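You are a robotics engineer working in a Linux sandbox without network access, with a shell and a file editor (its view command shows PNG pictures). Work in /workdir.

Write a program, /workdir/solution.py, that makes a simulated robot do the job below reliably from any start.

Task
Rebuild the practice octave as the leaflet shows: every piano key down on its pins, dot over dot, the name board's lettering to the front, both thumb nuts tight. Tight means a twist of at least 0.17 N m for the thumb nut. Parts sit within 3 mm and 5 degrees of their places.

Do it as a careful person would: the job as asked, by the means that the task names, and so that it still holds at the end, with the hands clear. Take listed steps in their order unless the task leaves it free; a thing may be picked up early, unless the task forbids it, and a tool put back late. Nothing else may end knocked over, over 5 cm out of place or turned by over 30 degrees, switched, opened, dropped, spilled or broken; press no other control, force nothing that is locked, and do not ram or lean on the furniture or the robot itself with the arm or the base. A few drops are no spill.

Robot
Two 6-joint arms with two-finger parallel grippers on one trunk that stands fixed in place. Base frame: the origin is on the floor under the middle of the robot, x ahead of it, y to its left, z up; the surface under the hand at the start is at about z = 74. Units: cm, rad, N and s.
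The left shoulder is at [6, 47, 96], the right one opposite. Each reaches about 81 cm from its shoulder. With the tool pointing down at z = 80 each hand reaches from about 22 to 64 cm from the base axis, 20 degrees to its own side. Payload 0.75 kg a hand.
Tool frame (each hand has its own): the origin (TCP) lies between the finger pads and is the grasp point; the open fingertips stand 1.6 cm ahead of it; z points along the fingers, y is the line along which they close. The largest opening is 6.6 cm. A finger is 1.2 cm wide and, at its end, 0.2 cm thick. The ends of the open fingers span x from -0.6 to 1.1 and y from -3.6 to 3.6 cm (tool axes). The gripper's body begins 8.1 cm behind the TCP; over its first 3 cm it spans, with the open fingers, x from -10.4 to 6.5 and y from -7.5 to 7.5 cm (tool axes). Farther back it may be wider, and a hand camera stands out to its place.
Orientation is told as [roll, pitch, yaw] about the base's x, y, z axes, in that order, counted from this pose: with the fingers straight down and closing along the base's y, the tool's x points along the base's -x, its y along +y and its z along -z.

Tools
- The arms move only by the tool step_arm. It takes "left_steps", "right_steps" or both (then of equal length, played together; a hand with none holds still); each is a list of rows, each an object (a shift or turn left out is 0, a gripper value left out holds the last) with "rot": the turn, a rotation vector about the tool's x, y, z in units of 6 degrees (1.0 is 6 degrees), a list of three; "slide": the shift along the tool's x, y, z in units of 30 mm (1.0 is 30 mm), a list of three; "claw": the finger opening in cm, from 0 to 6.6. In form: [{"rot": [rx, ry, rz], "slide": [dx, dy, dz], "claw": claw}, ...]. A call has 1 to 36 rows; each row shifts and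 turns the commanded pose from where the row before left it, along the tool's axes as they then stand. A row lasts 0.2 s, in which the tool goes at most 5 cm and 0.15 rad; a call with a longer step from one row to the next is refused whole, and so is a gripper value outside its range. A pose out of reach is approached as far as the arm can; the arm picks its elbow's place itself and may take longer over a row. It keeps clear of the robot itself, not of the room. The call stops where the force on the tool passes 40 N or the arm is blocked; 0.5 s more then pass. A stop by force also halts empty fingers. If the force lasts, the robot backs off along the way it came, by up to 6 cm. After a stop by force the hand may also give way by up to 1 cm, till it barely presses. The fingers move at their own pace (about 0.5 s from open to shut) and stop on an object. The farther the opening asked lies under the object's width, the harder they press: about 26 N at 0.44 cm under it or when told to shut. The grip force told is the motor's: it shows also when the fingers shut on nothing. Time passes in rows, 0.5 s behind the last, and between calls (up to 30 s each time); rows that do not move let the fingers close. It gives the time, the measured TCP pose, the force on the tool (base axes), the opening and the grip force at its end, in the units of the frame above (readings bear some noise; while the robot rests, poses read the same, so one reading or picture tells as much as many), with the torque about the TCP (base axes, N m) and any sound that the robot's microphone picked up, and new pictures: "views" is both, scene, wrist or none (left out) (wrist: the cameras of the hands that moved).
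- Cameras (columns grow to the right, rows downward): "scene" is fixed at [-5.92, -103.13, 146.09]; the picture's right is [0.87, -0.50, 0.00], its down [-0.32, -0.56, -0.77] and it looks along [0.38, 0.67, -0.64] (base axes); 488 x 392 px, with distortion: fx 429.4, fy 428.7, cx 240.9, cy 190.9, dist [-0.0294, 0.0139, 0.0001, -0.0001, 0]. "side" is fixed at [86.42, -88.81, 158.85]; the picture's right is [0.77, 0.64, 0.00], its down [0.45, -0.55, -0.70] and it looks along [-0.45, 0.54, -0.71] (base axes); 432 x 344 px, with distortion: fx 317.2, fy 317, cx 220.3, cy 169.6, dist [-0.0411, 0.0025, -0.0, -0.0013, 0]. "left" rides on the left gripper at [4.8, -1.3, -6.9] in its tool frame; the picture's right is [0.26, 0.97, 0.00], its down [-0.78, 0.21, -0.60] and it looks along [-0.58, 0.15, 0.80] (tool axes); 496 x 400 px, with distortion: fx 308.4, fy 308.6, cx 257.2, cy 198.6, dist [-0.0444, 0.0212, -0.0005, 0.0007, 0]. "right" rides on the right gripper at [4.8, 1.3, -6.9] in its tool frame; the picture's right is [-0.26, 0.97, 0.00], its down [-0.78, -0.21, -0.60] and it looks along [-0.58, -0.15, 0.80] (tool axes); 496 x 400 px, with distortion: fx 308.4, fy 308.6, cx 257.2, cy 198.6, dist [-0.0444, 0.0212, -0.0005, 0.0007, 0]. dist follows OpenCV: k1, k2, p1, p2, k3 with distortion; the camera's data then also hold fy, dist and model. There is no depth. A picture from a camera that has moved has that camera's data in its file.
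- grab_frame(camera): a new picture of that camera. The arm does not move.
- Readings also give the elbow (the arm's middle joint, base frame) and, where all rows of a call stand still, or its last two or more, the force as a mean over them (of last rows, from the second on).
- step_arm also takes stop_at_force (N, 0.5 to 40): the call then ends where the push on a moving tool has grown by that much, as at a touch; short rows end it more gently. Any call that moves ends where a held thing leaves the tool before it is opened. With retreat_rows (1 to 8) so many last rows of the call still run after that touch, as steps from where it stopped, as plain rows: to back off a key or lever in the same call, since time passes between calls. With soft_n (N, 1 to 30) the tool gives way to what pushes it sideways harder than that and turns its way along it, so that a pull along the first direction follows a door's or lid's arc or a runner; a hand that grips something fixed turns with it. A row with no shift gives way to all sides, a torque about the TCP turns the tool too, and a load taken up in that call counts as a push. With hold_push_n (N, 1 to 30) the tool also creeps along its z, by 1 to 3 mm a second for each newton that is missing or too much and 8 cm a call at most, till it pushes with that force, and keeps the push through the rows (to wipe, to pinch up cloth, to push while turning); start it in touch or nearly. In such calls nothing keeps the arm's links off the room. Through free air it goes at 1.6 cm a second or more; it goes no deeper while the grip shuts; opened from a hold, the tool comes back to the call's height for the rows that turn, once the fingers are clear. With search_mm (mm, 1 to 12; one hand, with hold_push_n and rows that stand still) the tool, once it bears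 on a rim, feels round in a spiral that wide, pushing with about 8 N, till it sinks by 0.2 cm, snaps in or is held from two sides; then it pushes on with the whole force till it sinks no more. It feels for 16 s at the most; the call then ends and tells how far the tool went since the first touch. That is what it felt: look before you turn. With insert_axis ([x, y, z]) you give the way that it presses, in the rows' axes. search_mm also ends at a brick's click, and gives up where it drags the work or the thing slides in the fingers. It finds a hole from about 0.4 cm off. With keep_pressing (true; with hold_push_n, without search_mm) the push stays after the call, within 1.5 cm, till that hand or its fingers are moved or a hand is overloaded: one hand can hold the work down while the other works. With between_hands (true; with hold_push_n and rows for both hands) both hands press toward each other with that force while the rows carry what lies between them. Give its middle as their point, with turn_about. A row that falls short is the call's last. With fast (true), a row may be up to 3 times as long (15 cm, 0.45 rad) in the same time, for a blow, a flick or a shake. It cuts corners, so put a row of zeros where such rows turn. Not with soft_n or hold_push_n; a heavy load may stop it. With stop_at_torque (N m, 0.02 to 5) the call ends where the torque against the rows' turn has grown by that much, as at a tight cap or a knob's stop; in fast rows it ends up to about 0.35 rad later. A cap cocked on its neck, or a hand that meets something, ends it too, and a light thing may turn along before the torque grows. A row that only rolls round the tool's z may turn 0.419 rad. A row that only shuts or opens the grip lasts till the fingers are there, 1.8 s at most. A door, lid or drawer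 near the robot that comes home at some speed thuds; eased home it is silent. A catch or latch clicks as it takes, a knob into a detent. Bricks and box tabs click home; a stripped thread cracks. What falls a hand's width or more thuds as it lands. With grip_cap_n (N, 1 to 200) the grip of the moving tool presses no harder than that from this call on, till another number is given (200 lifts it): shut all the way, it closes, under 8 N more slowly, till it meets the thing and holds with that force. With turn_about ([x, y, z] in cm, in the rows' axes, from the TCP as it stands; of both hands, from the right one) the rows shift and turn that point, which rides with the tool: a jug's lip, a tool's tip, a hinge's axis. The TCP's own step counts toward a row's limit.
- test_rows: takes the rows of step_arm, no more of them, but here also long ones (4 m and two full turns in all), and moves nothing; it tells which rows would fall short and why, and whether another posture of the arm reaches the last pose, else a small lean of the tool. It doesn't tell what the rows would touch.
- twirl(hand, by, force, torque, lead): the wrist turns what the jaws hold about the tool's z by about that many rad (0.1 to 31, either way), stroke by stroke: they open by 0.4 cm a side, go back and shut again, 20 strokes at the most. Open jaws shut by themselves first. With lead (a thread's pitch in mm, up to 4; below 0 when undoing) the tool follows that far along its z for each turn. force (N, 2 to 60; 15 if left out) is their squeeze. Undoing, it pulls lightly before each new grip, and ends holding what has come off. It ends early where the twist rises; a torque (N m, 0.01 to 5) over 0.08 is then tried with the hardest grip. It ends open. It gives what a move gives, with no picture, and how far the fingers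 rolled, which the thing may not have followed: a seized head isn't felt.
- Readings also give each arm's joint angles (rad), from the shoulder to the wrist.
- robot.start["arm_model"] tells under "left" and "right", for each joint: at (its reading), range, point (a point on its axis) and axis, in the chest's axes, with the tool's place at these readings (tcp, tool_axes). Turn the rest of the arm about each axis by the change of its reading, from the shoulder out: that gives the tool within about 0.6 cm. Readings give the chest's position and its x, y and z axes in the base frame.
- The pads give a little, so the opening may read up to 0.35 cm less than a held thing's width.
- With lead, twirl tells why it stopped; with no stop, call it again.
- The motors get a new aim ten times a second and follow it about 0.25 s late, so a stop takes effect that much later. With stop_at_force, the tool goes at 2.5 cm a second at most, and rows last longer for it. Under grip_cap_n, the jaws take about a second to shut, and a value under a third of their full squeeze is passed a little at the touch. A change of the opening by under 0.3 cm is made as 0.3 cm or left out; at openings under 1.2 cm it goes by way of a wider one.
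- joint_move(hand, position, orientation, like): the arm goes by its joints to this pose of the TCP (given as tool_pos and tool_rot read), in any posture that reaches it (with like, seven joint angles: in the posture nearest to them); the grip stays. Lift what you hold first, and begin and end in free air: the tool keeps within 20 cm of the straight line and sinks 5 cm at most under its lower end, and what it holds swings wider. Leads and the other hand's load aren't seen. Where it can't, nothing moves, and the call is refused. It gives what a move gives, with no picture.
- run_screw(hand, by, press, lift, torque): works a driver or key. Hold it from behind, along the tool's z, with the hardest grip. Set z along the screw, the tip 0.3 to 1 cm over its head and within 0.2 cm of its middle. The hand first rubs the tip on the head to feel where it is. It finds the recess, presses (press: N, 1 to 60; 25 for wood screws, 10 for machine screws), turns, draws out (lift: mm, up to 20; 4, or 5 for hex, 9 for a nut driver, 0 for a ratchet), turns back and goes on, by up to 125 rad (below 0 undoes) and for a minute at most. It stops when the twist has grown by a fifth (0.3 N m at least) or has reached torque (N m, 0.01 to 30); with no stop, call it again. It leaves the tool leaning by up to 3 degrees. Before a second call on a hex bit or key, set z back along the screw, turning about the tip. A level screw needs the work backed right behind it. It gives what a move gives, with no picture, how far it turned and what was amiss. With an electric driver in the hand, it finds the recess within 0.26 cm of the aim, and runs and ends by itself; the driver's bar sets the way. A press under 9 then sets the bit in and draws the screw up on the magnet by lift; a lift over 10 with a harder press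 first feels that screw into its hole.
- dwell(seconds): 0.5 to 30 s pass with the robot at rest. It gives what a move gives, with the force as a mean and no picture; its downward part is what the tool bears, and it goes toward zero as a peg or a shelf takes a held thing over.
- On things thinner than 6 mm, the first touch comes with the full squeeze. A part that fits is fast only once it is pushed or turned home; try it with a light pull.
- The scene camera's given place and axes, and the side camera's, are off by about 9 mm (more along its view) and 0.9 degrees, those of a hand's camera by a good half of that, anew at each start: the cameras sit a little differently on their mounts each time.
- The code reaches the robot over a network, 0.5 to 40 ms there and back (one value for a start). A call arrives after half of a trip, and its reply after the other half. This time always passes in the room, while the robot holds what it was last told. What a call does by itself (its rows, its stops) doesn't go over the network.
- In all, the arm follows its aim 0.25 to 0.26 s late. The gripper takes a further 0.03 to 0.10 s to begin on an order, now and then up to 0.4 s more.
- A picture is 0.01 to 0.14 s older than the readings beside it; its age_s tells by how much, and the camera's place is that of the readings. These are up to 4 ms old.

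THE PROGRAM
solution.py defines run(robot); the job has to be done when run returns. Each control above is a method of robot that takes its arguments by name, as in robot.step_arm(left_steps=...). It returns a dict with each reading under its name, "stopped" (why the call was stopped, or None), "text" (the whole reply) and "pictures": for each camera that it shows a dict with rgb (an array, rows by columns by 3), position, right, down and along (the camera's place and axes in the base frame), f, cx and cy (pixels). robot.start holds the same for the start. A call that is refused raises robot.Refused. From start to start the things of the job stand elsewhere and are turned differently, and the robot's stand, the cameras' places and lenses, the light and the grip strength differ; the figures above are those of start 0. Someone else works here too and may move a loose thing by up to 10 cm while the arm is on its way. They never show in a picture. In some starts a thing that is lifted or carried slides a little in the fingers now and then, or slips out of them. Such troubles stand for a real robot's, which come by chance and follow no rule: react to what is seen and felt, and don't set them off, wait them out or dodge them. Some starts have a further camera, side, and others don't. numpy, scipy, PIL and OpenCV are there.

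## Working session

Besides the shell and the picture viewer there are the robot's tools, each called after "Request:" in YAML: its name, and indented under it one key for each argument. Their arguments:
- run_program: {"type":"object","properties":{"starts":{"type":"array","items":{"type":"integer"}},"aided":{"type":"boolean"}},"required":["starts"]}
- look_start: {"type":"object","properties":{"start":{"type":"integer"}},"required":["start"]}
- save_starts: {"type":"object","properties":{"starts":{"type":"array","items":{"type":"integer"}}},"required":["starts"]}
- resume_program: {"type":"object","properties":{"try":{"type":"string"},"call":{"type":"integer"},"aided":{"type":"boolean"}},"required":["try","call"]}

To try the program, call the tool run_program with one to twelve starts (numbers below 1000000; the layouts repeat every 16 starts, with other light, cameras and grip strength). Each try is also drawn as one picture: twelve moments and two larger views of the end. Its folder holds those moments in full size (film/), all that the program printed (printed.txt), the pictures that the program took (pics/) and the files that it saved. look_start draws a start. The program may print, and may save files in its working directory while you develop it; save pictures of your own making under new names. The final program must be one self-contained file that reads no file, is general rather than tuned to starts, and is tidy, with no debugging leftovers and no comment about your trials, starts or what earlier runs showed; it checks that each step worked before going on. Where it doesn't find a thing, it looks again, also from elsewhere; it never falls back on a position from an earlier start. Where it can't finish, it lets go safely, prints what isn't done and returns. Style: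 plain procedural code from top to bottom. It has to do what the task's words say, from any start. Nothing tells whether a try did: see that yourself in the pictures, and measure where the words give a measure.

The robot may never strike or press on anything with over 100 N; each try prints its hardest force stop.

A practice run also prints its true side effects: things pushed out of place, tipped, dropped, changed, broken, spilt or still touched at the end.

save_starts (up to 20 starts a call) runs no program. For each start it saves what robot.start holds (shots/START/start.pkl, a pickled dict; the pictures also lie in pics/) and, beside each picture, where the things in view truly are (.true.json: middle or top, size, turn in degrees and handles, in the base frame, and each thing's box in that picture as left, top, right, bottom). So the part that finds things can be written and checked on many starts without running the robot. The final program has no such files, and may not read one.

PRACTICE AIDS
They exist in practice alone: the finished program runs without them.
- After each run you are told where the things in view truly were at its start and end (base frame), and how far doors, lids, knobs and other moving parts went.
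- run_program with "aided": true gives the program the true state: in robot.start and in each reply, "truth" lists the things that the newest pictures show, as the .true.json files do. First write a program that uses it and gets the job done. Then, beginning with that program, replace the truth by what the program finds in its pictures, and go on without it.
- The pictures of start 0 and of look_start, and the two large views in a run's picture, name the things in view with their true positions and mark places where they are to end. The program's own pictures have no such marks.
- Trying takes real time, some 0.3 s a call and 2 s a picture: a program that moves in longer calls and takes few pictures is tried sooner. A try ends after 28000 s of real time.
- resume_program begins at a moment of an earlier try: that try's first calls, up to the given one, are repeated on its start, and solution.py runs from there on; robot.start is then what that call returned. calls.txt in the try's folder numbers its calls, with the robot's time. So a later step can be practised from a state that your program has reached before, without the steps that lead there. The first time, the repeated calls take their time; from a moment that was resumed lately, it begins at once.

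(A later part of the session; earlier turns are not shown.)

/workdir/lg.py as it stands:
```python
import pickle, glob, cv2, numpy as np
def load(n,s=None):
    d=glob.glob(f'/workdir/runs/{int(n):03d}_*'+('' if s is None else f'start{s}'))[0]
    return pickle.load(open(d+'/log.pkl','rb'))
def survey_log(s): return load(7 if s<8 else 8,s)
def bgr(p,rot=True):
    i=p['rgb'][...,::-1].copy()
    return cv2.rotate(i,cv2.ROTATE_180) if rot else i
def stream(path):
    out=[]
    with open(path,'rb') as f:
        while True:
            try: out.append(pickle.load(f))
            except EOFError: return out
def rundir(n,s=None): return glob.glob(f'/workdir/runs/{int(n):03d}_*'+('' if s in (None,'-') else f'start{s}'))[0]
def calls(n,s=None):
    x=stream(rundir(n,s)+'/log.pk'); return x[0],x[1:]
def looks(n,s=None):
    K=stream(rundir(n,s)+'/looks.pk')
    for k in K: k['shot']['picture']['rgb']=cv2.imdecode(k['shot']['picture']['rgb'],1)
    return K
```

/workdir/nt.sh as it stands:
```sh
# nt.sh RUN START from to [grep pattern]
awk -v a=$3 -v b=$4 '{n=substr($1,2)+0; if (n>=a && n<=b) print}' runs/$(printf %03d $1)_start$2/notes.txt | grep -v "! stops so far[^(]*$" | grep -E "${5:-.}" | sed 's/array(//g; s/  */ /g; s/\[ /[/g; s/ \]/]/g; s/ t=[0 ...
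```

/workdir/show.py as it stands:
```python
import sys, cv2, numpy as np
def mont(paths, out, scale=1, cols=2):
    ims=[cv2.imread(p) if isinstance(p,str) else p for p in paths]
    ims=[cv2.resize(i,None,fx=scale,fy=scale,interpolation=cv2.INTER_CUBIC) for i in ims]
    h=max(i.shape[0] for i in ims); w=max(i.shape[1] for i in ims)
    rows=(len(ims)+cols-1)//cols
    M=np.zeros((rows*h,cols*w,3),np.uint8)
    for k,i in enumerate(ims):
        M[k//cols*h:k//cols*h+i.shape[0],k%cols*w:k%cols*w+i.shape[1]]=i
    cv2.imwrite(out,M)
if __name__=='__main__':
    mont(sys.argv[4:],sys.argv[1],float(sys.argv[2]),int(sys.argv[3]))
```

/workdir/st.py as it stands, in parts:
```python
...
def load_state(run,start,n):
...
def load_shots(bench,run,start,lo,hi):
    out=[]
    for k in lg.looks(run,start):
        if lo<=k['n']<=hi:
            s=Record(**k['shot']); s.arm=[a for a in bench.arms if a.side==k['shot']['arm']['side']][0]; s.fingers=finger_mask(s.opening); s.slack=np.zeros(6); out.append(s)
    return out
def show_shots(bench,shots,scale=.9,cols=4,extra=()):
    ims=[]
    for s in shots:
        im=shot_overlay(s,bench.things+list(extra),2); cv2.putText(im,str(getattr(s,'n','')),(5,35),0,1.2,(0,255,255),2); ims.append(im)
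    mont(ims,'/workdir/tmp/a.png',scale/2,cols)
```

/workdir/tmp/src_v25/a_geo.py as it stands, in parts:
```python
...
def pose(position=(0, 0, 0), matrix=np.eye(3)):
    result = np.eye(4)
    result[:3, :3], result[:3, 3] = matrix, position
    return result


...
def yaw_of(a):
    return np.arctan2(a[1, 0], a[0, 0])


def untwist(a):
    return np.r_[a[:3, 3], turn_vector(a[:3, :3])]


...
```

Request:
run_program:
  starts: [88,89,90,91,92,93,95,96]

```text
start 88: the program ran to its end; ended at 2169 s after 1066 calls; force stops 0; side effects: none; picture: runs/027_start88/film.png
truly, at the start (base frame, cm): red dot piano key middle [40.0, -36.8, 74.9], turned -91.0 degrees; orange dot piano key middle [39.3, 16.1, 74.9], turned -88.0 degrees; yellow dot piano key middle [39.1, -47.5, 74.9], turned -91.0 degrees; green dot piano key middle [34.9, 3.0, 74.9], turned -92.0 degrees; teal dot piano key middle [35.7, 27.3, 74.9], turned -89.0 degrees; blue dot piano key middle [34.7, -61.6, 74.9], turned -105.0 degrees; purple dot piano key middle [38.0, 11.8, 74.9], turned -90.0 degrees; pink dot piano key middle [42.2, -42.0, 74.9], turned -87.0 degrees; black piano key middle [36.9, 21.8, 75.5], turned -88.0 degrees; black piano key middle [38.9, 7.4, 75.5], turned -87.0 degrees; black piano key middle [37.2, -32.1, 75.5], turned -94.0 degrees; black piano key middle [36.1, -52.3, 75.5], turned -85.0 degrees; black piano key middle [41.0, 34.5, 75.5], turned -77.0 degrees; cheek block middle [63.1, -5.9, 76.2], turned -109.0 degrees; cheek block middle [63.6, -28.3, 76.2], turned 30.0 degrees; front strip middle [54.7, 15.3, 75.1], turned -91.0 degrees
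truly, at the end (base frame, cm): red dot piano key middle [38.1, -8.8, 77.8], turned -91.0 degrees; orange dot piano key middle [38.0, -11.1, 77.8], turned -91.0 degrees; yellow dot piano key middle [38.1, -13.5, 77.8], turned -91.0 degrees; green dot piano key middle [38.1, -15.8, 77.8], turned -91.0 degrees; teal dot piano key middle [38.1, -18.2, 77.8], turned -91.0 degrees; blue dot piano key middle [37.9, -20.5, 77.8], turned -91.0 degrees; purple dot piano key middle [37.9, -22.9, 77.8], turned -91.0 degrees; pink dot piano key middle [37.9, -25.2, 77.8], turned -91.0 degrees; black piano key middle [40.4, -12.5, 78.4], turned -91.0 degrees; black piano key middle [40.4, -16.7, 78.4], turned -91.0 degrees; black piano key middle [40.4, -19.4, 78.4], turned -91.0 degrees; black piano key middle [40.3, -22.1, 78.4], turned -91.0 degrees; black piano key middle [40.4, -9.8, 78.4], turned -91.0 degrees; cheek block middle [31.1, -6.1, 77.9], turned -91.0 degrees; cheek block middle [30.9, -27.6, 77.9], turned -91.0 degrees; front strip middle [24.2, -16.7, 76.8], turned -91.0 degrees
Setback: the red key slipped out of the hand.
Setback: the blue key slipped out of the hand.
Setback: the purple key slipped out of the hand.
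Setback: the thumb nut slipped out of the hand.
Setback: the thumb nut slipped out of the hand.
The octave is rebuilt and both thumb nuts are tight.

start 89: the program ran to its end; ended at 1734 s after 805 calls; force stops 0; side effects: none; picture: runs/027_start89/film.png
truly, at the start (base frame, cm): red dot piano key middle [34.1, -35.3, 74.9], turned -90.0 degrees; orange dot piano key middle [35.2, 16.5, 74.9], turned -90.0 degrees; yellow dot piano key middle [38.0, -47.0, 74.9], turned -90.0 degrees; green dot piano key middle [41.9, 0.2, 74.9], turned -88.0 degrees; teal dot piano key middle [39.5, 27.8, 74.9], turned -94.0 degrees; blue dot piano key middle [35.1, -56.1, 74.9], turned -88.0 degrees; purple dot piano key middle [36.2, 10.4, 74.9], turned -90.0 degrees; pink dot piano key middle [39.7, -42.4, 74.9], turned -89.0 degrees; black piano key middle [39.4, 21.9, 75.5], turned -82.0 degrees; black piano key middle [36.5, 6.5, 75.5], turned -91.0 degrees; black piano key middle [37.9, -31.2, 75.5], turned -86.0 degrees; black piano key middle [41.8, -51.8, 75.5], turned -91.0 degrees; black piano key middle [35.4, 32.7, 75.5], turned -86.0 degrees; cheek block middle [64.0, -4.7, 76.2], turned 157.0 degrees; cheek block middle [61.7, -25.0, 76.2], turned -66.0 degrees; front strip middle [56.5, 19.2, 75.1], turned -90.0 degrees
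truly, at the end (base frame, cm): red dot piano key middle [37.0, -7.9, 77.8], turned -90.0 degrees; orange dot piano key middle [36.9, -10.2, 77.8], turned -90.0 degrees; yellow dot piano key middle [37.0, -12.6, 77.8], turned -91.0 degrees; green dot piano key middle [37.0, -15.0, 77.8], turned -91.0 degrees; teal dot piano key middle [37.0, -17.3, 77.8], turned -90.0 degrees; blue dot piano key middle [36.9, -19.6, 77.8], turned -90.0 degrees; purple dot piano key middle [36.9, -22.0, 77.8], turned -90.0 degrees; pink dot piano key middle [37.0, -24.3, 77.8], turned -90.0 degrees; black piano key middle [39.3, -11.7, 78.4], turned -90.0 degrees; black piano key middle [39.3, -15.8, 78.4], turned -90.0 degrees; black piano key middle [39.3, -18.5, 78.4], turned -90.0 degrees; black piano key middle [39.2, -21.2, 78.4], turned -90.0 degrees; black piano key middle [39.3, -8.9, 78.4], turned -90.0 degrees; cheek block middle [29.9, -5.4, 77.9], turned -90.0 degrees; cheek block middle [29.9, -26.8, 77.9], turned -91.0 degrees; front strip middle [23.2, -16.1, 76.8], turned -90.0 degrees
The octave is rebuilt and both thumb nuts are tight.

start 90: the program ran to its end; ended at 1778 s after 849 calls; force stops 0; side effects: none; picture: runs/027_start90/film.png
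truly, at the start (base frame, cm): red dot piano key middle [34.1, -35.5, 74.9], turned -92.0 degrees; orange dot piano key middle [38.3, 17.6, 74.9], turned -88.0 degrees; yellow dot piano key middle [36.5, -45.8, 74.9], turned -90.0 degrees; green dot piano key middle [35.8, 0.8, 74.9], turned -89.0 degrees; teal dot piano key middle [38.5, 27.2, 74.9], turned -91.0 degrees; blue dot piano key middle [34.1, -61.0, 74.9], turned -91.0 degrees; purple dot piano key middle [34.6, 12.1, 74.9], turned -89.0 degrees; pink dot piano key middle [36.1, -41.5, 74.9], turned -89.0 degrees; black piano key middle [41.0, 22.1, 75.5], turned -92.0 degrees; black piano key middle [34.9, 6.7, 75.5], turned -81.0 degrees; black piano key middle [31.8, -31.1, 75.5], turned -90.0 degrees; black piano key middle [32.8, -53.9, 75.5], turned -79.0 degrees; black piano key middle [47.2, 35.7, 75.5], turned -104.0 degrees; cheek block middle [69.1, 8.8, 76.2], turned 56.0 degrees; cheek block middle [60.5, -7.5, 76.2], turned 39.0 degrees; front strip middle [55.0, 17.5, 75.1], turned -95.0 degrees
truly, at the end (base frame, cm): red dot piano key middle [38.0, -8.6, 77.8], turned -90.0 degrees; orange dot piano key middle [38.0, -11.0, 77.8], turned -91.0 degrees; yellow dot piano key middle [38.0, -13.3, 77.8], turned -90.0 degrees; green dot piano key middle [38.1, -15.6, 77.8], turned -90.0 degrees; teal dot piano key middle [38.1, -18.0, 77.8], turned -90.0 degrees; blue dot piano key middle [37.9, -20.3, 77.8], turned -90.0 degrees; purple dot piano key middle [37.9, -22.7, 77.8], turned -90.0 degrees; pink dot piano key middle [37.9, -25.0, 77.8], turned -91.0 degrees; black piano key middle [40.3, -12.4, 78.4], turned -91.0 degrees; black piano key middle [40.3, -16.5, 78.4], turned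 -90.0 degrees; black piano key middle [40.3, -19.2, 78.4], turned -91.0 degrees; black piano key middle [40.3, -21.9, 78.4], turned -90.0 degrees; black piano key middle [40.3, -9.6, 78.4], turned -90.0 degrees; cheek block middle [31.0, -6.1, 77.9], turned -90.0 degrees; cheek block middle [30.8, -27.5, 77.9], turned -90.0 degrees; front strip middle [24.2, -16.8, 76.8], turned -90.0 degrees
Setback: the purple key slipped out of the hand.
Setback: the name board slipped out of the hand.
The octave is rebuilt and both thumb nuts are tight.

start 91: the program ran to its end; ended at 1982 s after 920 calls; force stops 0; side effects: none; picture: runs/027_start91/film.png
truly, at the start (base frame, cm): red dot piano key middle [39.0, -41.7, 74.9], turned -89.0 degrees; orange dot piano key middle [37.8, 13.5, 74.9], turned -92.0 degrees; yellow dot piano key middle [36.2, -52.4, 74.9], turned -94.0 degrees; green dot piano key middle [38.5, -3.2, 74.9], turned -96.0 degrees; teal dot piano key middle [42.7, 21.4, 74.9], turned 87.0 degrees; blue dot piano key middle [36.3, -64.4, 74.9], turned -96.0 degrees; purple dot piano key middle [35.3, 6.7, 74.9], turned -90.0 degrees; pink dot piano key middle [39.3, -46.1, 74.9], turned -91.0 degrees; black piano key middle [39.4, 17.2, 75.5], turned -90.0 degrees; black piano key middle [37.4, 3.1, 75.5], turned -90.0 degrees; black piano key middle [49.2, -36.2, 75.5], turned -92.0 degrees; black piano key middle [33.4, -58.3, 75.5], turned -97.0 degrees; black piano key middle [38.0, 27.8, 75.5], turned -90.0 degrees; cheek block middle [58.3, -8.3, 76.2], turned -171.0 degrees; cheek block middle [62.4, -30.8, 76.2], turned -100.0 degrees; front strip middle [42.3, 33.9, 75.1], turned -174.0 degrees
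truly, at the end (base frame, cm): red dot piano key middle [39.5, -12.0, 77.8], turned -90.0 degrees; orange dot piano key middle [39.6, -14.3, 77.8], turned -90.0 degrees; yellow dot piano key middle [39.5, -16.7, 77.8], turned -90.0 degrees; green dot piano key middle [39.6, -19.0, 77.8], turned -90.0 degrees; teal dot piano key middle [39.6, -21.4, 77.8], turned -91.0 degrees; blue dot piano key middle [39.3, -23.8, 77.8], turned -91.0 degrees; purple dot piano key middle [39.3, -26.1, 77.8], turned -90.0 degrees; pink dot piano key middle [39.4, -28.4, 77.8], turned -91.0 degrees; black piano key middle [41.8, -15.8, 78.4], turned -91.0 degrees; black piano key middle [41.8, -19.9, 78.4], turned -91.0 degrees; black piano key middle [41.7, -22.6, 78.4], turned -91.0 degrees; black piano key middle [41.6, -25.3, 78.4], turned -91.0 degrees; black piano key middle [41.8, -13.0, 78.4], turned -91.0 degrees; cheek block middle [32.6, -9.4, 77.9], turned -91.0 degrees; cheek block middle [32.3, -30.9, 77.9], turned -91.0 degrees; front strip middle [25.6, -20.0, 76.8], turned 89.0 degrees
Setback: the red key slipped out of the hand.
Setback: the red key is not where it was.
Setback: the name board slipped out of the hand.
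The octave is rebuilt and both thumb nuts are tight.

start 92: the program ran to its end; ended at 1574 s after 775 calls; force stops 0; side effects: none; picture: runs/027_start92/film.png
truly, at the start (base frame, cm): red dot piano key middle [34.2, -26.9, 74.9], turned -90.0 degrees; orange dot piano key middle [31.0, 27.0, 74.9], turned -95.0 degrees; yellow dot piano key middle [32.6, -37.9, 74.9], turned -86.0 degrees; green dot piano key middle [33.9, 11.5, 74.9], turned -94.0 degrees; teal dot piano key middle [31.0, 38.5, 74.9], turned -87.0 degrees; blue dot piano key middle [32.8, -48.1, 74.9], turned -87.0 degrees; purple dot piano key middle [34.2, 22.0, 74.9], turned -90.0 degrees; pink dot piano key middle [34.3, -32.0, 74.9], turned -89.0 degrees; black piano key middle [38.1, 33.3, 75.5], turned -88.0 degrees; black piano key middle [33.6, 17.0, 75.5], turned -84.0 degrees; black piano key middle [42.9, -20.2, 75.5], turned -89.0 degrees; black piano key middle [34.4, -42.8, 75.5], turned -94.0 degrees; black piano key middle [39.0, 48.3, 75.5], turned 102.0 degrees; cheek block middle [55.3, -1.1, 76.2], turned 4.0 degrees; cheek block middle [73.5, -37.4, 76.2], turned 72.0 degrees; front strip middle [50.7, 13.6, 75.1], turned 91.0 degrees
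truly, at the end (base frame, cm): red dot piano key middle [35.5, 3.6, 77.8], turned -89.0 degrees; orange dot piano key middle [35.4, 1.3, 77.8], turned -90.0 degrees; yellow dot piano key middle [35.5, -1.1, 77.8], turned -90.0 degrees; green dot piano key middle [35.6, -3.4, 77.8], turned -89.0 degrees; teal dot piano key middle [35.6, -5.8, 77.8], turned -89.0 degrees; blue dot piano key middle [35.4, -8.1, 77.8], turned -89.0 degrees; purple dot piano key middle [35.6, -10.5, 77.8], turned -89.0 degrees; pink dot piano key middle [35.6, -12.8, 77.8], turned -90.0 degrees; black piano key middle [37.7, -0.1, 78.4], turned -89.0 degrees; black piano key middle [37.8, -4.2, 78.4], turned -89.0 degrees; black piano key middle [37.9, -6.9, 78.4], turned -89.0 degrees; black piano key middle [37.9, -9.6, 78.4], turned -90.0 degrees; black piano key middle [37.7, 2.8, 78.4], turned -89.0 degrees; cheek block middle [28.4, 6.1, 77.9], turned -90.0 degrees; cheek block middle [28.6, -15.4, 77.9], turned -90.0 degrees; front strip middle [21.7, -4.7, 76.8], turned 91.0 degrees
The octave is rebuilt and both thumb nuts are tight.

start 93: the program ran to its end; ended at 1170 s after 636 calls; force stops 0; side effects: none; picture: runs/027_start93/film.png
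truly, at the start (base frame, cm): red dot piano key middle [39.8, -26.6, 74.9], turned -92.0 degrees; orange dot piano key middle [40.3, 27.4, 74.9], turned -89.0 degrees; yellow dot piano key middle [42.7, -37.4, 74.9], turned -89.0 degrees; green dot piano key middle [40.4, 11.3, 74.9], turned -89.0 degrees; teal dot piano key middle [39.8, 37.4, 74.9], turned -86.0 degrees; blue dot piano key middle [48.1, -50.0, 74.9], turned -92.0 degrees; purple dot piano key middle [43.8, 21.7, 74.9], turned -87.0 degrees; pink dot piano key middle [41.3, -32.1, 74.9], turned -95.0 degrees; black piano key middle [45.1, 31.6, 75.5], turned -91.0 degrees; black piano key middle [46.6, 17.0, 75.5], turned -90.0 degrees; black piano key middle [51.3, -20.7, 75.5], turned -94.0 degrees; black piano key middle [41.9, -43.4, 75.5], turned 82.0 degrees; black piano key middle [44.5, 44.1, 75.5], turned -103.0 degrees; cheek block middle [71.0, 15.1, 76.2], turned -166.0 degrees; cheek block middle [68.3, -6.9, 76.2], turned -65.0 degrees; front strip middle [60.7, 22.4, 75.1], turned -89.0 degrees
truly, at the end (base frame, cm): red dot piano key middle [42.0, 4.7, 77.8], turned -91.0 degrees; orange dot piano key middle [42.0, 2.4, 77.8], turned -91.0 degrees; yellow dot piano key middle [42.0, 0.1, 77.8], turned -90.0 degrees; green dot piano key middle [42.0, -2.3, 77.8], turned -91.0 degrees; teal dot piano key middle [42.0, -4.6, 77.8], turned -90.0 degrees; blue dot piano key middle [41.9, -7.0, 77.8], turned -90.0 degrees; purple dot piano key middle [41.9, -9.3, 77.8], turned -90.0 degrees; pink dot piano key middle [41.9, -11.7, 77.8], turned -90.0 degrees; black piano key middle [44.3, 1.0, 78.4], turned -90.0 degrees; black piano key middle [44.3, -3.2, 78.4], turned -90.0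 degrees; black piano key middle [44.2, -5.8, 78.4], turned -91.0 degrees; black piano key middle [44.2, -8.6, 78.4], turned -91.0 degrees; black piano key middle [44.3, 3.8, 78.4], turned -91.0 degrees; cheek block middle [35.0, 7.3, 77.9], turned -91.0 degrees; cheek block middle [34.9, -14.1, 77.9], turned -90.0 degrees; front strip middle [28.1, -3.4, 76.8], turned -90.0 degrees
Setback: the frame is not in sight.
Setback: the frame is not in sight.
Setback: the orange key slipped out of the hand.
Setback: there is no free way for the hand.
Setback: there is no free way for the hand.
Setback: there is no free way for the hand.
Setback: there is no free way for the hand.
Setback: there is no free way for the hand.
Setback: there is no free way for the hand.
Setback: there is no free way for the hand.
Setback: there is no free way for the hand.
Setback: there is no free way for the hand.
Setback: there is no free way for the hand.
Setback: there is no free way for the hand.
Setback: there is no free way for the hand.
Not done: rail, thumb nut, thumb nut.

start 95: the program ran to its end; ended at 1840 s after 852 calls; force stops 0; side effects: none; picture: runs/027_start95/film.png
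truly, at the start (base frame, cm): red dot piano key middle [33.8, -37.2, 74.9], turned -90.0 degrees; orange dot piano key middle [34.0, 15.8, 74.9], turned -89.0 degrees; yellow dot piano key middle [32.9, -46.2, 74.9], turned -94.0 degrees; green dot piano key middle [29.8, 2.5, 74.9], turned -94.0 degrees; teal dot piano key middle [33.0, 27.5, 74.9], turned -90.0 degrees; blue dot piano key middle [31.6, -58.4, 74.9], turned -90.0 degrees; purple dot piano key middle [31.7, 10.1, 74.9], turned -90.0 degrees; pink dot piano key middle [32.4, -41.3, 74.9], turned -89.0 degrees; black piano key middle [35.5, 22.2, 75.5], turned 89.0 degrees; black piano key middle [34.4, 6.8, 75.5], turned -90.0 degrees; black piano key middle [42.1, -30.6, 75.5], turned -92.0 degrees; black piano key middle [29.7, -52.5, 75.5], turned -88.0 degrees; black piano key middle [31.0, 36.0, 75.5], turned -62.0 degrees; cheek block middle [58.2, -24.7, 76.2], turned -5.0 degrees; cheek block middle [63.4, -37.4, 76.2], turned 177.0 degrees; front strip middle [56.6, 11.0, 75.1], turned -82.0 degrees
truly, at the end (base frame, cm): red dot piano key middle [36.6, -7.9, 77.8], turned -90.0 degrees; orange dot piano key middle [36.6, -10.3, 77.8], turned -90.0 degrees; yellow dot piano key middle [36.6, -12.7, 77.8], turned -90.0 degrees; green dot piano key middle [36.7, -15.0, 77.8], turned -90.0 degrees; teal dot piano key middle [36.7, -17.4, 77.8], turned -90.0 degrees; blue dot piano key middle [36.6, -19.7, 77.8], turned -90.0 degrees; purple dot piano key middle [36.6, -22.0, 77.8], turned -90.0 degrees; pink dot piano key middle [36.5, -24.4, 77.8], turned -90.0 degrees; black piano key middle [38.9, -11.8, 78.4], turned -90.0 degrees; black piano key middle [39.0, -15.9, 78.4],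 turned -90.0 degrees; black piano key middle [38.8, -18.6, 78.4], turned -90.0 degrees; black piano key middle [38.8, -21.2, 78.4], turned -90.0 degrees; black piano key middle [38.9, -8.9, 78.4], turned -90.0 degrees; cheek block middle [29.7, -5.4, 77.9], turned -90.0 degrees; cheek block middle [29.5, -26.9, 77.9], turned -91.0 degrees; front strip middle [22.8, -16.0, 76.8], turned -90.0 degrees
Setback: the pink key slipped out of the hand.
The octave is rebuilt and both thumb nuts are tight.

start 96: the program ran to its end; ended at 1000 s after 552 calls; force stops 0; side effects: none; picture: runs/027_start96/film.png
truly, at the start (base frame, cm): red dot piano key middle [34.3, -47.0, 74.9], turned -85.0 degrees; orange dot piano key middle [37.2, 6.7, 74.9], turned -91.0 degrees; yellow dot piano key middle [32.8, -57.8, 74.9], turned -92.0 degrees; green dot piano key middle [33.0, -7.0, 74.9], turned -89.0 degrees; teal dot piano key middle [33.5, 16.4, 74.9], turned -92.0 degrees; blue dot piano key middle [33.9, -71.8, 74.9], turned -61.0 degrees; purple dot piano key middle [29.0, 0.6, 74.9], turned -91.0 degrees; pink dot piano key middle [34.5, -52.0, 74.9], turned -90.0 degrees; black piano key middle [36.6, 11.0, 75.5], turned -90.0 degrees; black piano key middle [34.4, -3.2, 75.5], turned -90.0 degrees; black piano key middle [34.1, -39.8, 75.5], turned -89.0 degrees; black piano key middle [36.0, -62.2, 75.5], turned -90.0 degrees; black piano key middle [34.1, 22.9, 75.5], turned -80.0 degrees; cheek block middle [54.9, -34.6, 76.2], turned 14.0 degrees; cheek block middle [62.0, -51.5, 76.2], turned 170.0 degrees; front strip middle [58.0, -2.3, 75.1], turned -88.0 degrees
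truly, at the end (base frame, cm): red dot piano key middle [36.2, -16.7, 77.8], turned -90.0 degrees; orange dot piano key middle [36.1, -19.1, 77.8], turned -90.0 degrees; yellow dot piano key middle [36.2, -21.4, 77.8], turned -90.0 degrees; green dot piano key middle [36.2, -23.8, 77.8], turned -90.0 degrees; teal dot piano key middle [36.2, -26.1, 77.8], turned -90.0 degrees; blue dot piano key middle [36.0, -28.4, 77.8], turned -90.0 degrees; purple dot piano key middle [36.1, -30.8, 77.8], turned -90.0 degrees; pink dot piano key middle [36.1, -33.2, 77.8], turned -90.0 degrees; black piano key middle [38.4, -20.5, 78.4], turned -90.0 degrees; black piano key middle [38.5, -24.6, 78.4], turned -90.0 degrees; black piano key middle [38.4, -27.3, 78.4], turned -90.0 degrees; black piano key middle [38.5, -30.0, 78.4], turned -90.0 degrees; black piano key middle [38.3, -17.7, 78.4], turned -90.0 degrees; cheek block middle [29.1, -14.2, 77.9], turned -90.0 degrees; cheek block middle [29.1, -35.7, 77.9], turned -90.0 degrees; front strip middle [22.3, -24.9, 76.8], turned 90.0 degrees
Setback: the cheek block slipped out of the hand.
Setback: the name board is not where it was.
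Setback: the hands cannot get at the name board.
Setback: the hands cannot get at the name board.
Setback: the hands cannot get at the name board.
Setback: the hands cannot get at the name board.
Setback: the hands cannot get at the name board.
Setback: the hands cannot get at the name board.
Setback: the hands cannot get at the name board.
Setback: the hands cannot get at the name board.
Setback: the hands cannot get at the name board.
Setback: the hands cannot get at the name board.
Setback: the hands cannot get at the name board.
Not done: name board, rail, thumb nut, thumb nut.
```

```bash
cd /workdir
W=190 ./nt.sh 27 93 0 75 "." | grep -v "checkpoint" | head -40; echo ...; W=190 ./nt.sh 27 93 600 700 | grep -v checkpoint | head -40
```

```text
[21] SETBACK the frame is not in sight
[35] SETBACK the frame is not in sight
[74] sight green key left 0.57 0.56 189.0 [0.015 0.002 0. 0. -0. -0.001] [-0.06 0.07 -0.073 -0.002 0.001 -0.002]
...
[601] inspect 0.47 0.0 99.0 0.36 48.0 [-0. 0.01 -0.018 -0.001 0.001 0.001] [-0.083 0.081 -0.032 -0. -0.001 -0.001]
[604] set down [-0.049 -0.048 -0.015 -0. 0.001 0.001] -0.8
[606] == name board left 0.9 -0.3 0 False
[608] sight name board left 0.44 0.43 119.0 [-0.03 0.176 -0. 0. 0. 0.003] [0.026 -0.045 -0.021 0. -0. 0.]
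[610] sight name board left 0.36 0.35 146.0 [0.093 -0.087 -0. 0. -0. -0.] [-0.026 0.059 -0.04 -0. -0. -0.]
[612] gripped 0.89 [-0.002 0.077 -0.025 -0. 0.001 -0.002]
[614] inspect 0.47 0.0 102.0 0.38 111.0 [-0. 0.011 -0.045 -0.004 0.002 -0.002] [-0.081 0.014 -0.017 0. -0. 0.001]
[617] inspect 0.46 0.0 102.0 0.66 929.0 [-0. 0.005 -0.009 -0.002 0.001 0.001] [0.146 -0.094 0.039 0. 0.001 0.001]
[618] helper 0.53 0.38 89.0 0.56 1147.0 [-0.156 -0.005 -0.018 -0.001 -0.003 0.001] [0.109 0.005 0.081 0.001 0.002 -0.005]
[622] inspect 0.4 0.0 102.0 0.64 997.0 [-0. 0.005 -0.012 -0. 0.001 0.001] [0.163 -0.129 0.014 -0.001 0.001 0.002]
[623] helper 0.43 0.35 88.0 0.57 1101.0 [-0.01 0.001 -0.009 -0. 0.002 -0.] [0.105 0.016 0.062 0. 0.001 -0.005]
[623] hover [-0.054 0.042 2.951 -0.003 0.002 -0.002] -2.5
[625] zigzag [-0.029 -0.369 2.11 -0.004 0.001 -0.001] [8.5, -10.3, 1.0]
[627] zigzag [-0.028 0.108 0.882 0.004 0.004 -0.] [-8.0, 9.4, -2.2]
[629] inspect 0.18 0.0 102.0 0.56 869.0 [0. -0.013 -0.003 -0. 0.001 0.002] [0.206 -0.159 -0.003 -0.005 -0.001 0.001]
[630] helper 0.54 0.47 67.0 0.53 1054.0 [-0.085 0.001 -0.006 -0. 0.006 0.001] [0.11 0.003 0.072 0. 0.002 -0.006]
[630] threaded [0.024 -0.101 -0.053 -0.01 0.004 0.001] [7.4, -8.6, -0.2]
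[635] checked 0.54 0.39 101.0 [-0.003 -0.009 -0.088 -0. -0.003 0.] [-0.089 -0.087] [28.189 -3.724 74. -0. 0. -0.019] [0.018 -0.099 0.093 -0.003 0. -0.003]
[635] draw near rail right [-10.173 -4.185 0.] [1.251] 0.3
[635] SETBACK there is no free way for the hand
[635] draw near rail right [-10.173 -4.185 0.] [1.251] 0.3
[635] SETBACK there is no free way for the hand
[635] draw near rail right [-10.173 -4.185 0.] [1.251] 0.3
[635] SETBACK there is no free way for the hand
[635] draw near rail right [-10.173 -4.185 0.] [1.251] 0.3
[635] SETBACK there is no free way for the hand
[635] draw near rail right [-10.173 -4.185 0.] [1.251] 0.3
[635] SETBACK there is no free way for the hand
[635] draw near rail right [-10.173 -4.185 0.] [1.251] 0.3
[635] SETBACK there is no free way for the hand
[635] draw near rail right [-10.173 -4.185 0.] [1.251] 0.3
[635] SETBACK there is no free way for the hand
[635] draw near rail right [-10.173 -4.185 0.] [1.251] 0.3
[635] SETBACK there is no free way for the hand
[635] draw near rail right [-10.173 -4.185 0.] [1.251] 0.3
[635] SETBACK there is no free way for the hand
[635] draw near rail right [-10.173 -4.185 0.] [1.251] 0.3
[635] SETBACK there is no free way for the hand
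[635] draw near rail right [-10.173 -4.185 0.] [1.251] 0.3
[635] SETBACK there is no free way for the hand
```

```bash
cd /workdir; W=190 ./nt.sh 27 96 505 700 | grep -v checkpoint | head -30; ls runs/027_start96 | grep state | sort -t_ -k2 -n | tail -4;  ls runs/027_start93 | grep state | sort -t_ -k2 -n | tail -4
```

```text
[506] set down [0.067 -0.008 0.192 0.004 -0.003 0.] -0.8
[508] == front strip right 0.0 0 0 False
[510] sight front strip right 0.4 0.36 148.0 [-0.324 0.065 -0. -0. 0. -0.003] [-0.112 -0.05 -0.009 0.001 -0.002 0.002]
[513] sight front strip right 0.29 0.27 190.0 [0.007 0.044 -0. -0. 0. 0.002] [-0.073 -0.031 0.013 0.001 -0.001 0.001]
[515] gripped 0.97 [0.028 0.05 0.16 0.001 -0.002 -0.001]
[517] inspect 0.34 0.0 88.0 0.29 37.0 [-0. 0.034 -0.011 -0.001 -0.001 -0.002] [-0.005 0.023 -0.022 -0. -0. -0.]
[520] inspect 0.46 0.0 88.0 0.44 795.0 [-0. 0.011 -0.02 -0.006 -0.001 -0.001] [0.05 0.015 0.046 -0.001 0.002 -0.001]
[521] helper 0.47 0.48 76.0 0.59 1021.0 [0.294 -0.009 0.05 0. -0.002 -0.001] [0.137 -0.11 -0.095 -0.001 -0. -0.]
[523] inspect 0.21 0.0 89.0 0.47 796.0 [0. -0.048 0.025 0.002 0. -0.001] [0.021 0.028 0.025 -0.001 0.005 -0.001]
[524] helper 0.44 0.42 78.0 0.63 992.0 [-0.005 0.006 -0.062 -0. 0.002 -0.] [0.142 -0.087 -0.089 -0. -0.001 -0.]
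[526] inspect 0.25 0.0 89.0 0.4 735.0 [-0. 0.008 -0.01 -0. 0.002 0.007] [0.038 -0.038 0.076 -0.009 0. 0.004]
[528] inspect 0.35 0.0 88.0 0.38 688.0 [0. 0.034 -0.011 -0.001 -0.002 -0.006] [-0.087 0.058 0.042 0.003 0.012 -0.002]
[531] hover [-0.093 0.045 1.874 0. 0.003 0.003] -2.2
[532] down [0.045 -0.049 0.973 -0.003 0.002 -0.002] [0.0, 0.7, -0.5]
[533] down [-0.008 -0.099 0.382 -0.005 -0.001 0.002] [0.9, 0.6, -0.7]
[533] threaded [-0.008 -0.099 0.382 -0.005 -0.001 0.002] [0.9, 0.6, -0.7]
[538] checked 0.29 0.29 149.0 [0.025 -0.001 0.019 -0.012 -0.005 0.] [0.158 -0.12] [23.313 -24.861 74. -0. 0. -0.004] [0.021 -0.011 -0.034 -0.002 0.003 0.003]
[538] == name board left 1.47 0 0 True
[541] sight name board left 0.11 0.0 143.0 [0.012 -0.337 0. 0. 0. 0.02] [-0.007 -0.002 -0.001 0. -0. 0.]
[541] SETBACK the name board is not where it was
[552] sought name board True 0.3 [19.212 25.322 74.071 -0.066 -0.054 1.572]
[552] draw near name board left [-1. 0.001 0.] [4.627] -1.73
[552] SETBACK the hands cannot get at the name board
[552] draw near name board left [-1. 0.001 0.] [4.627] -1.73
[552] SETBACK the hands cannot get at the name board
[552] draw near name board left [-1. 0.001 0.] [4.627] -1.73
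[552] SETBACK the hands cannot get at the name board
[552] draw near name board left [-1. 0.001 0.] [4.627] -1.73
[552] SETBACK the hands cannot get at the name board
[552] draw near name board left [-1. 0.001 0.] [4.627] -1.73
state_508.pkl
state_538.pkl
state_541.pkl
state_552.pkl
state_555.pkl
state_590.pkl
state_606.pkl
state_635.pkl
```

```bash
cd /workdir; cat > tmp/t22.py <<'EOF'
from st import *
import dev
bench=load_state(27,96,538)
p=bench.parts[16]; print(untwist(p.pose), p.pose[:3,3], yaw_of(p.pose))
LAY=pickle.load(open('tmp/layouts.pkl','rb')); print(LAY[0][1][16][:3,3], yaw_of(LAY[0][1][16]))
bench=load_state(27,96,552)
shots=load_shots(bench,27,96,540,552); print([s.n for s in shots])
show_shots(bench,shots,1.0,3)
EOF
python - < tmp/t22.py
```

```text
[29.085 40.252 74.     0.    -0.    -3.135] [29.085 40.252 74.   ] -3.1350472052786404
[54.653  3.341 74.   ] -1.548365991069026
[541, 544, 546, 548, 550, 552]
```

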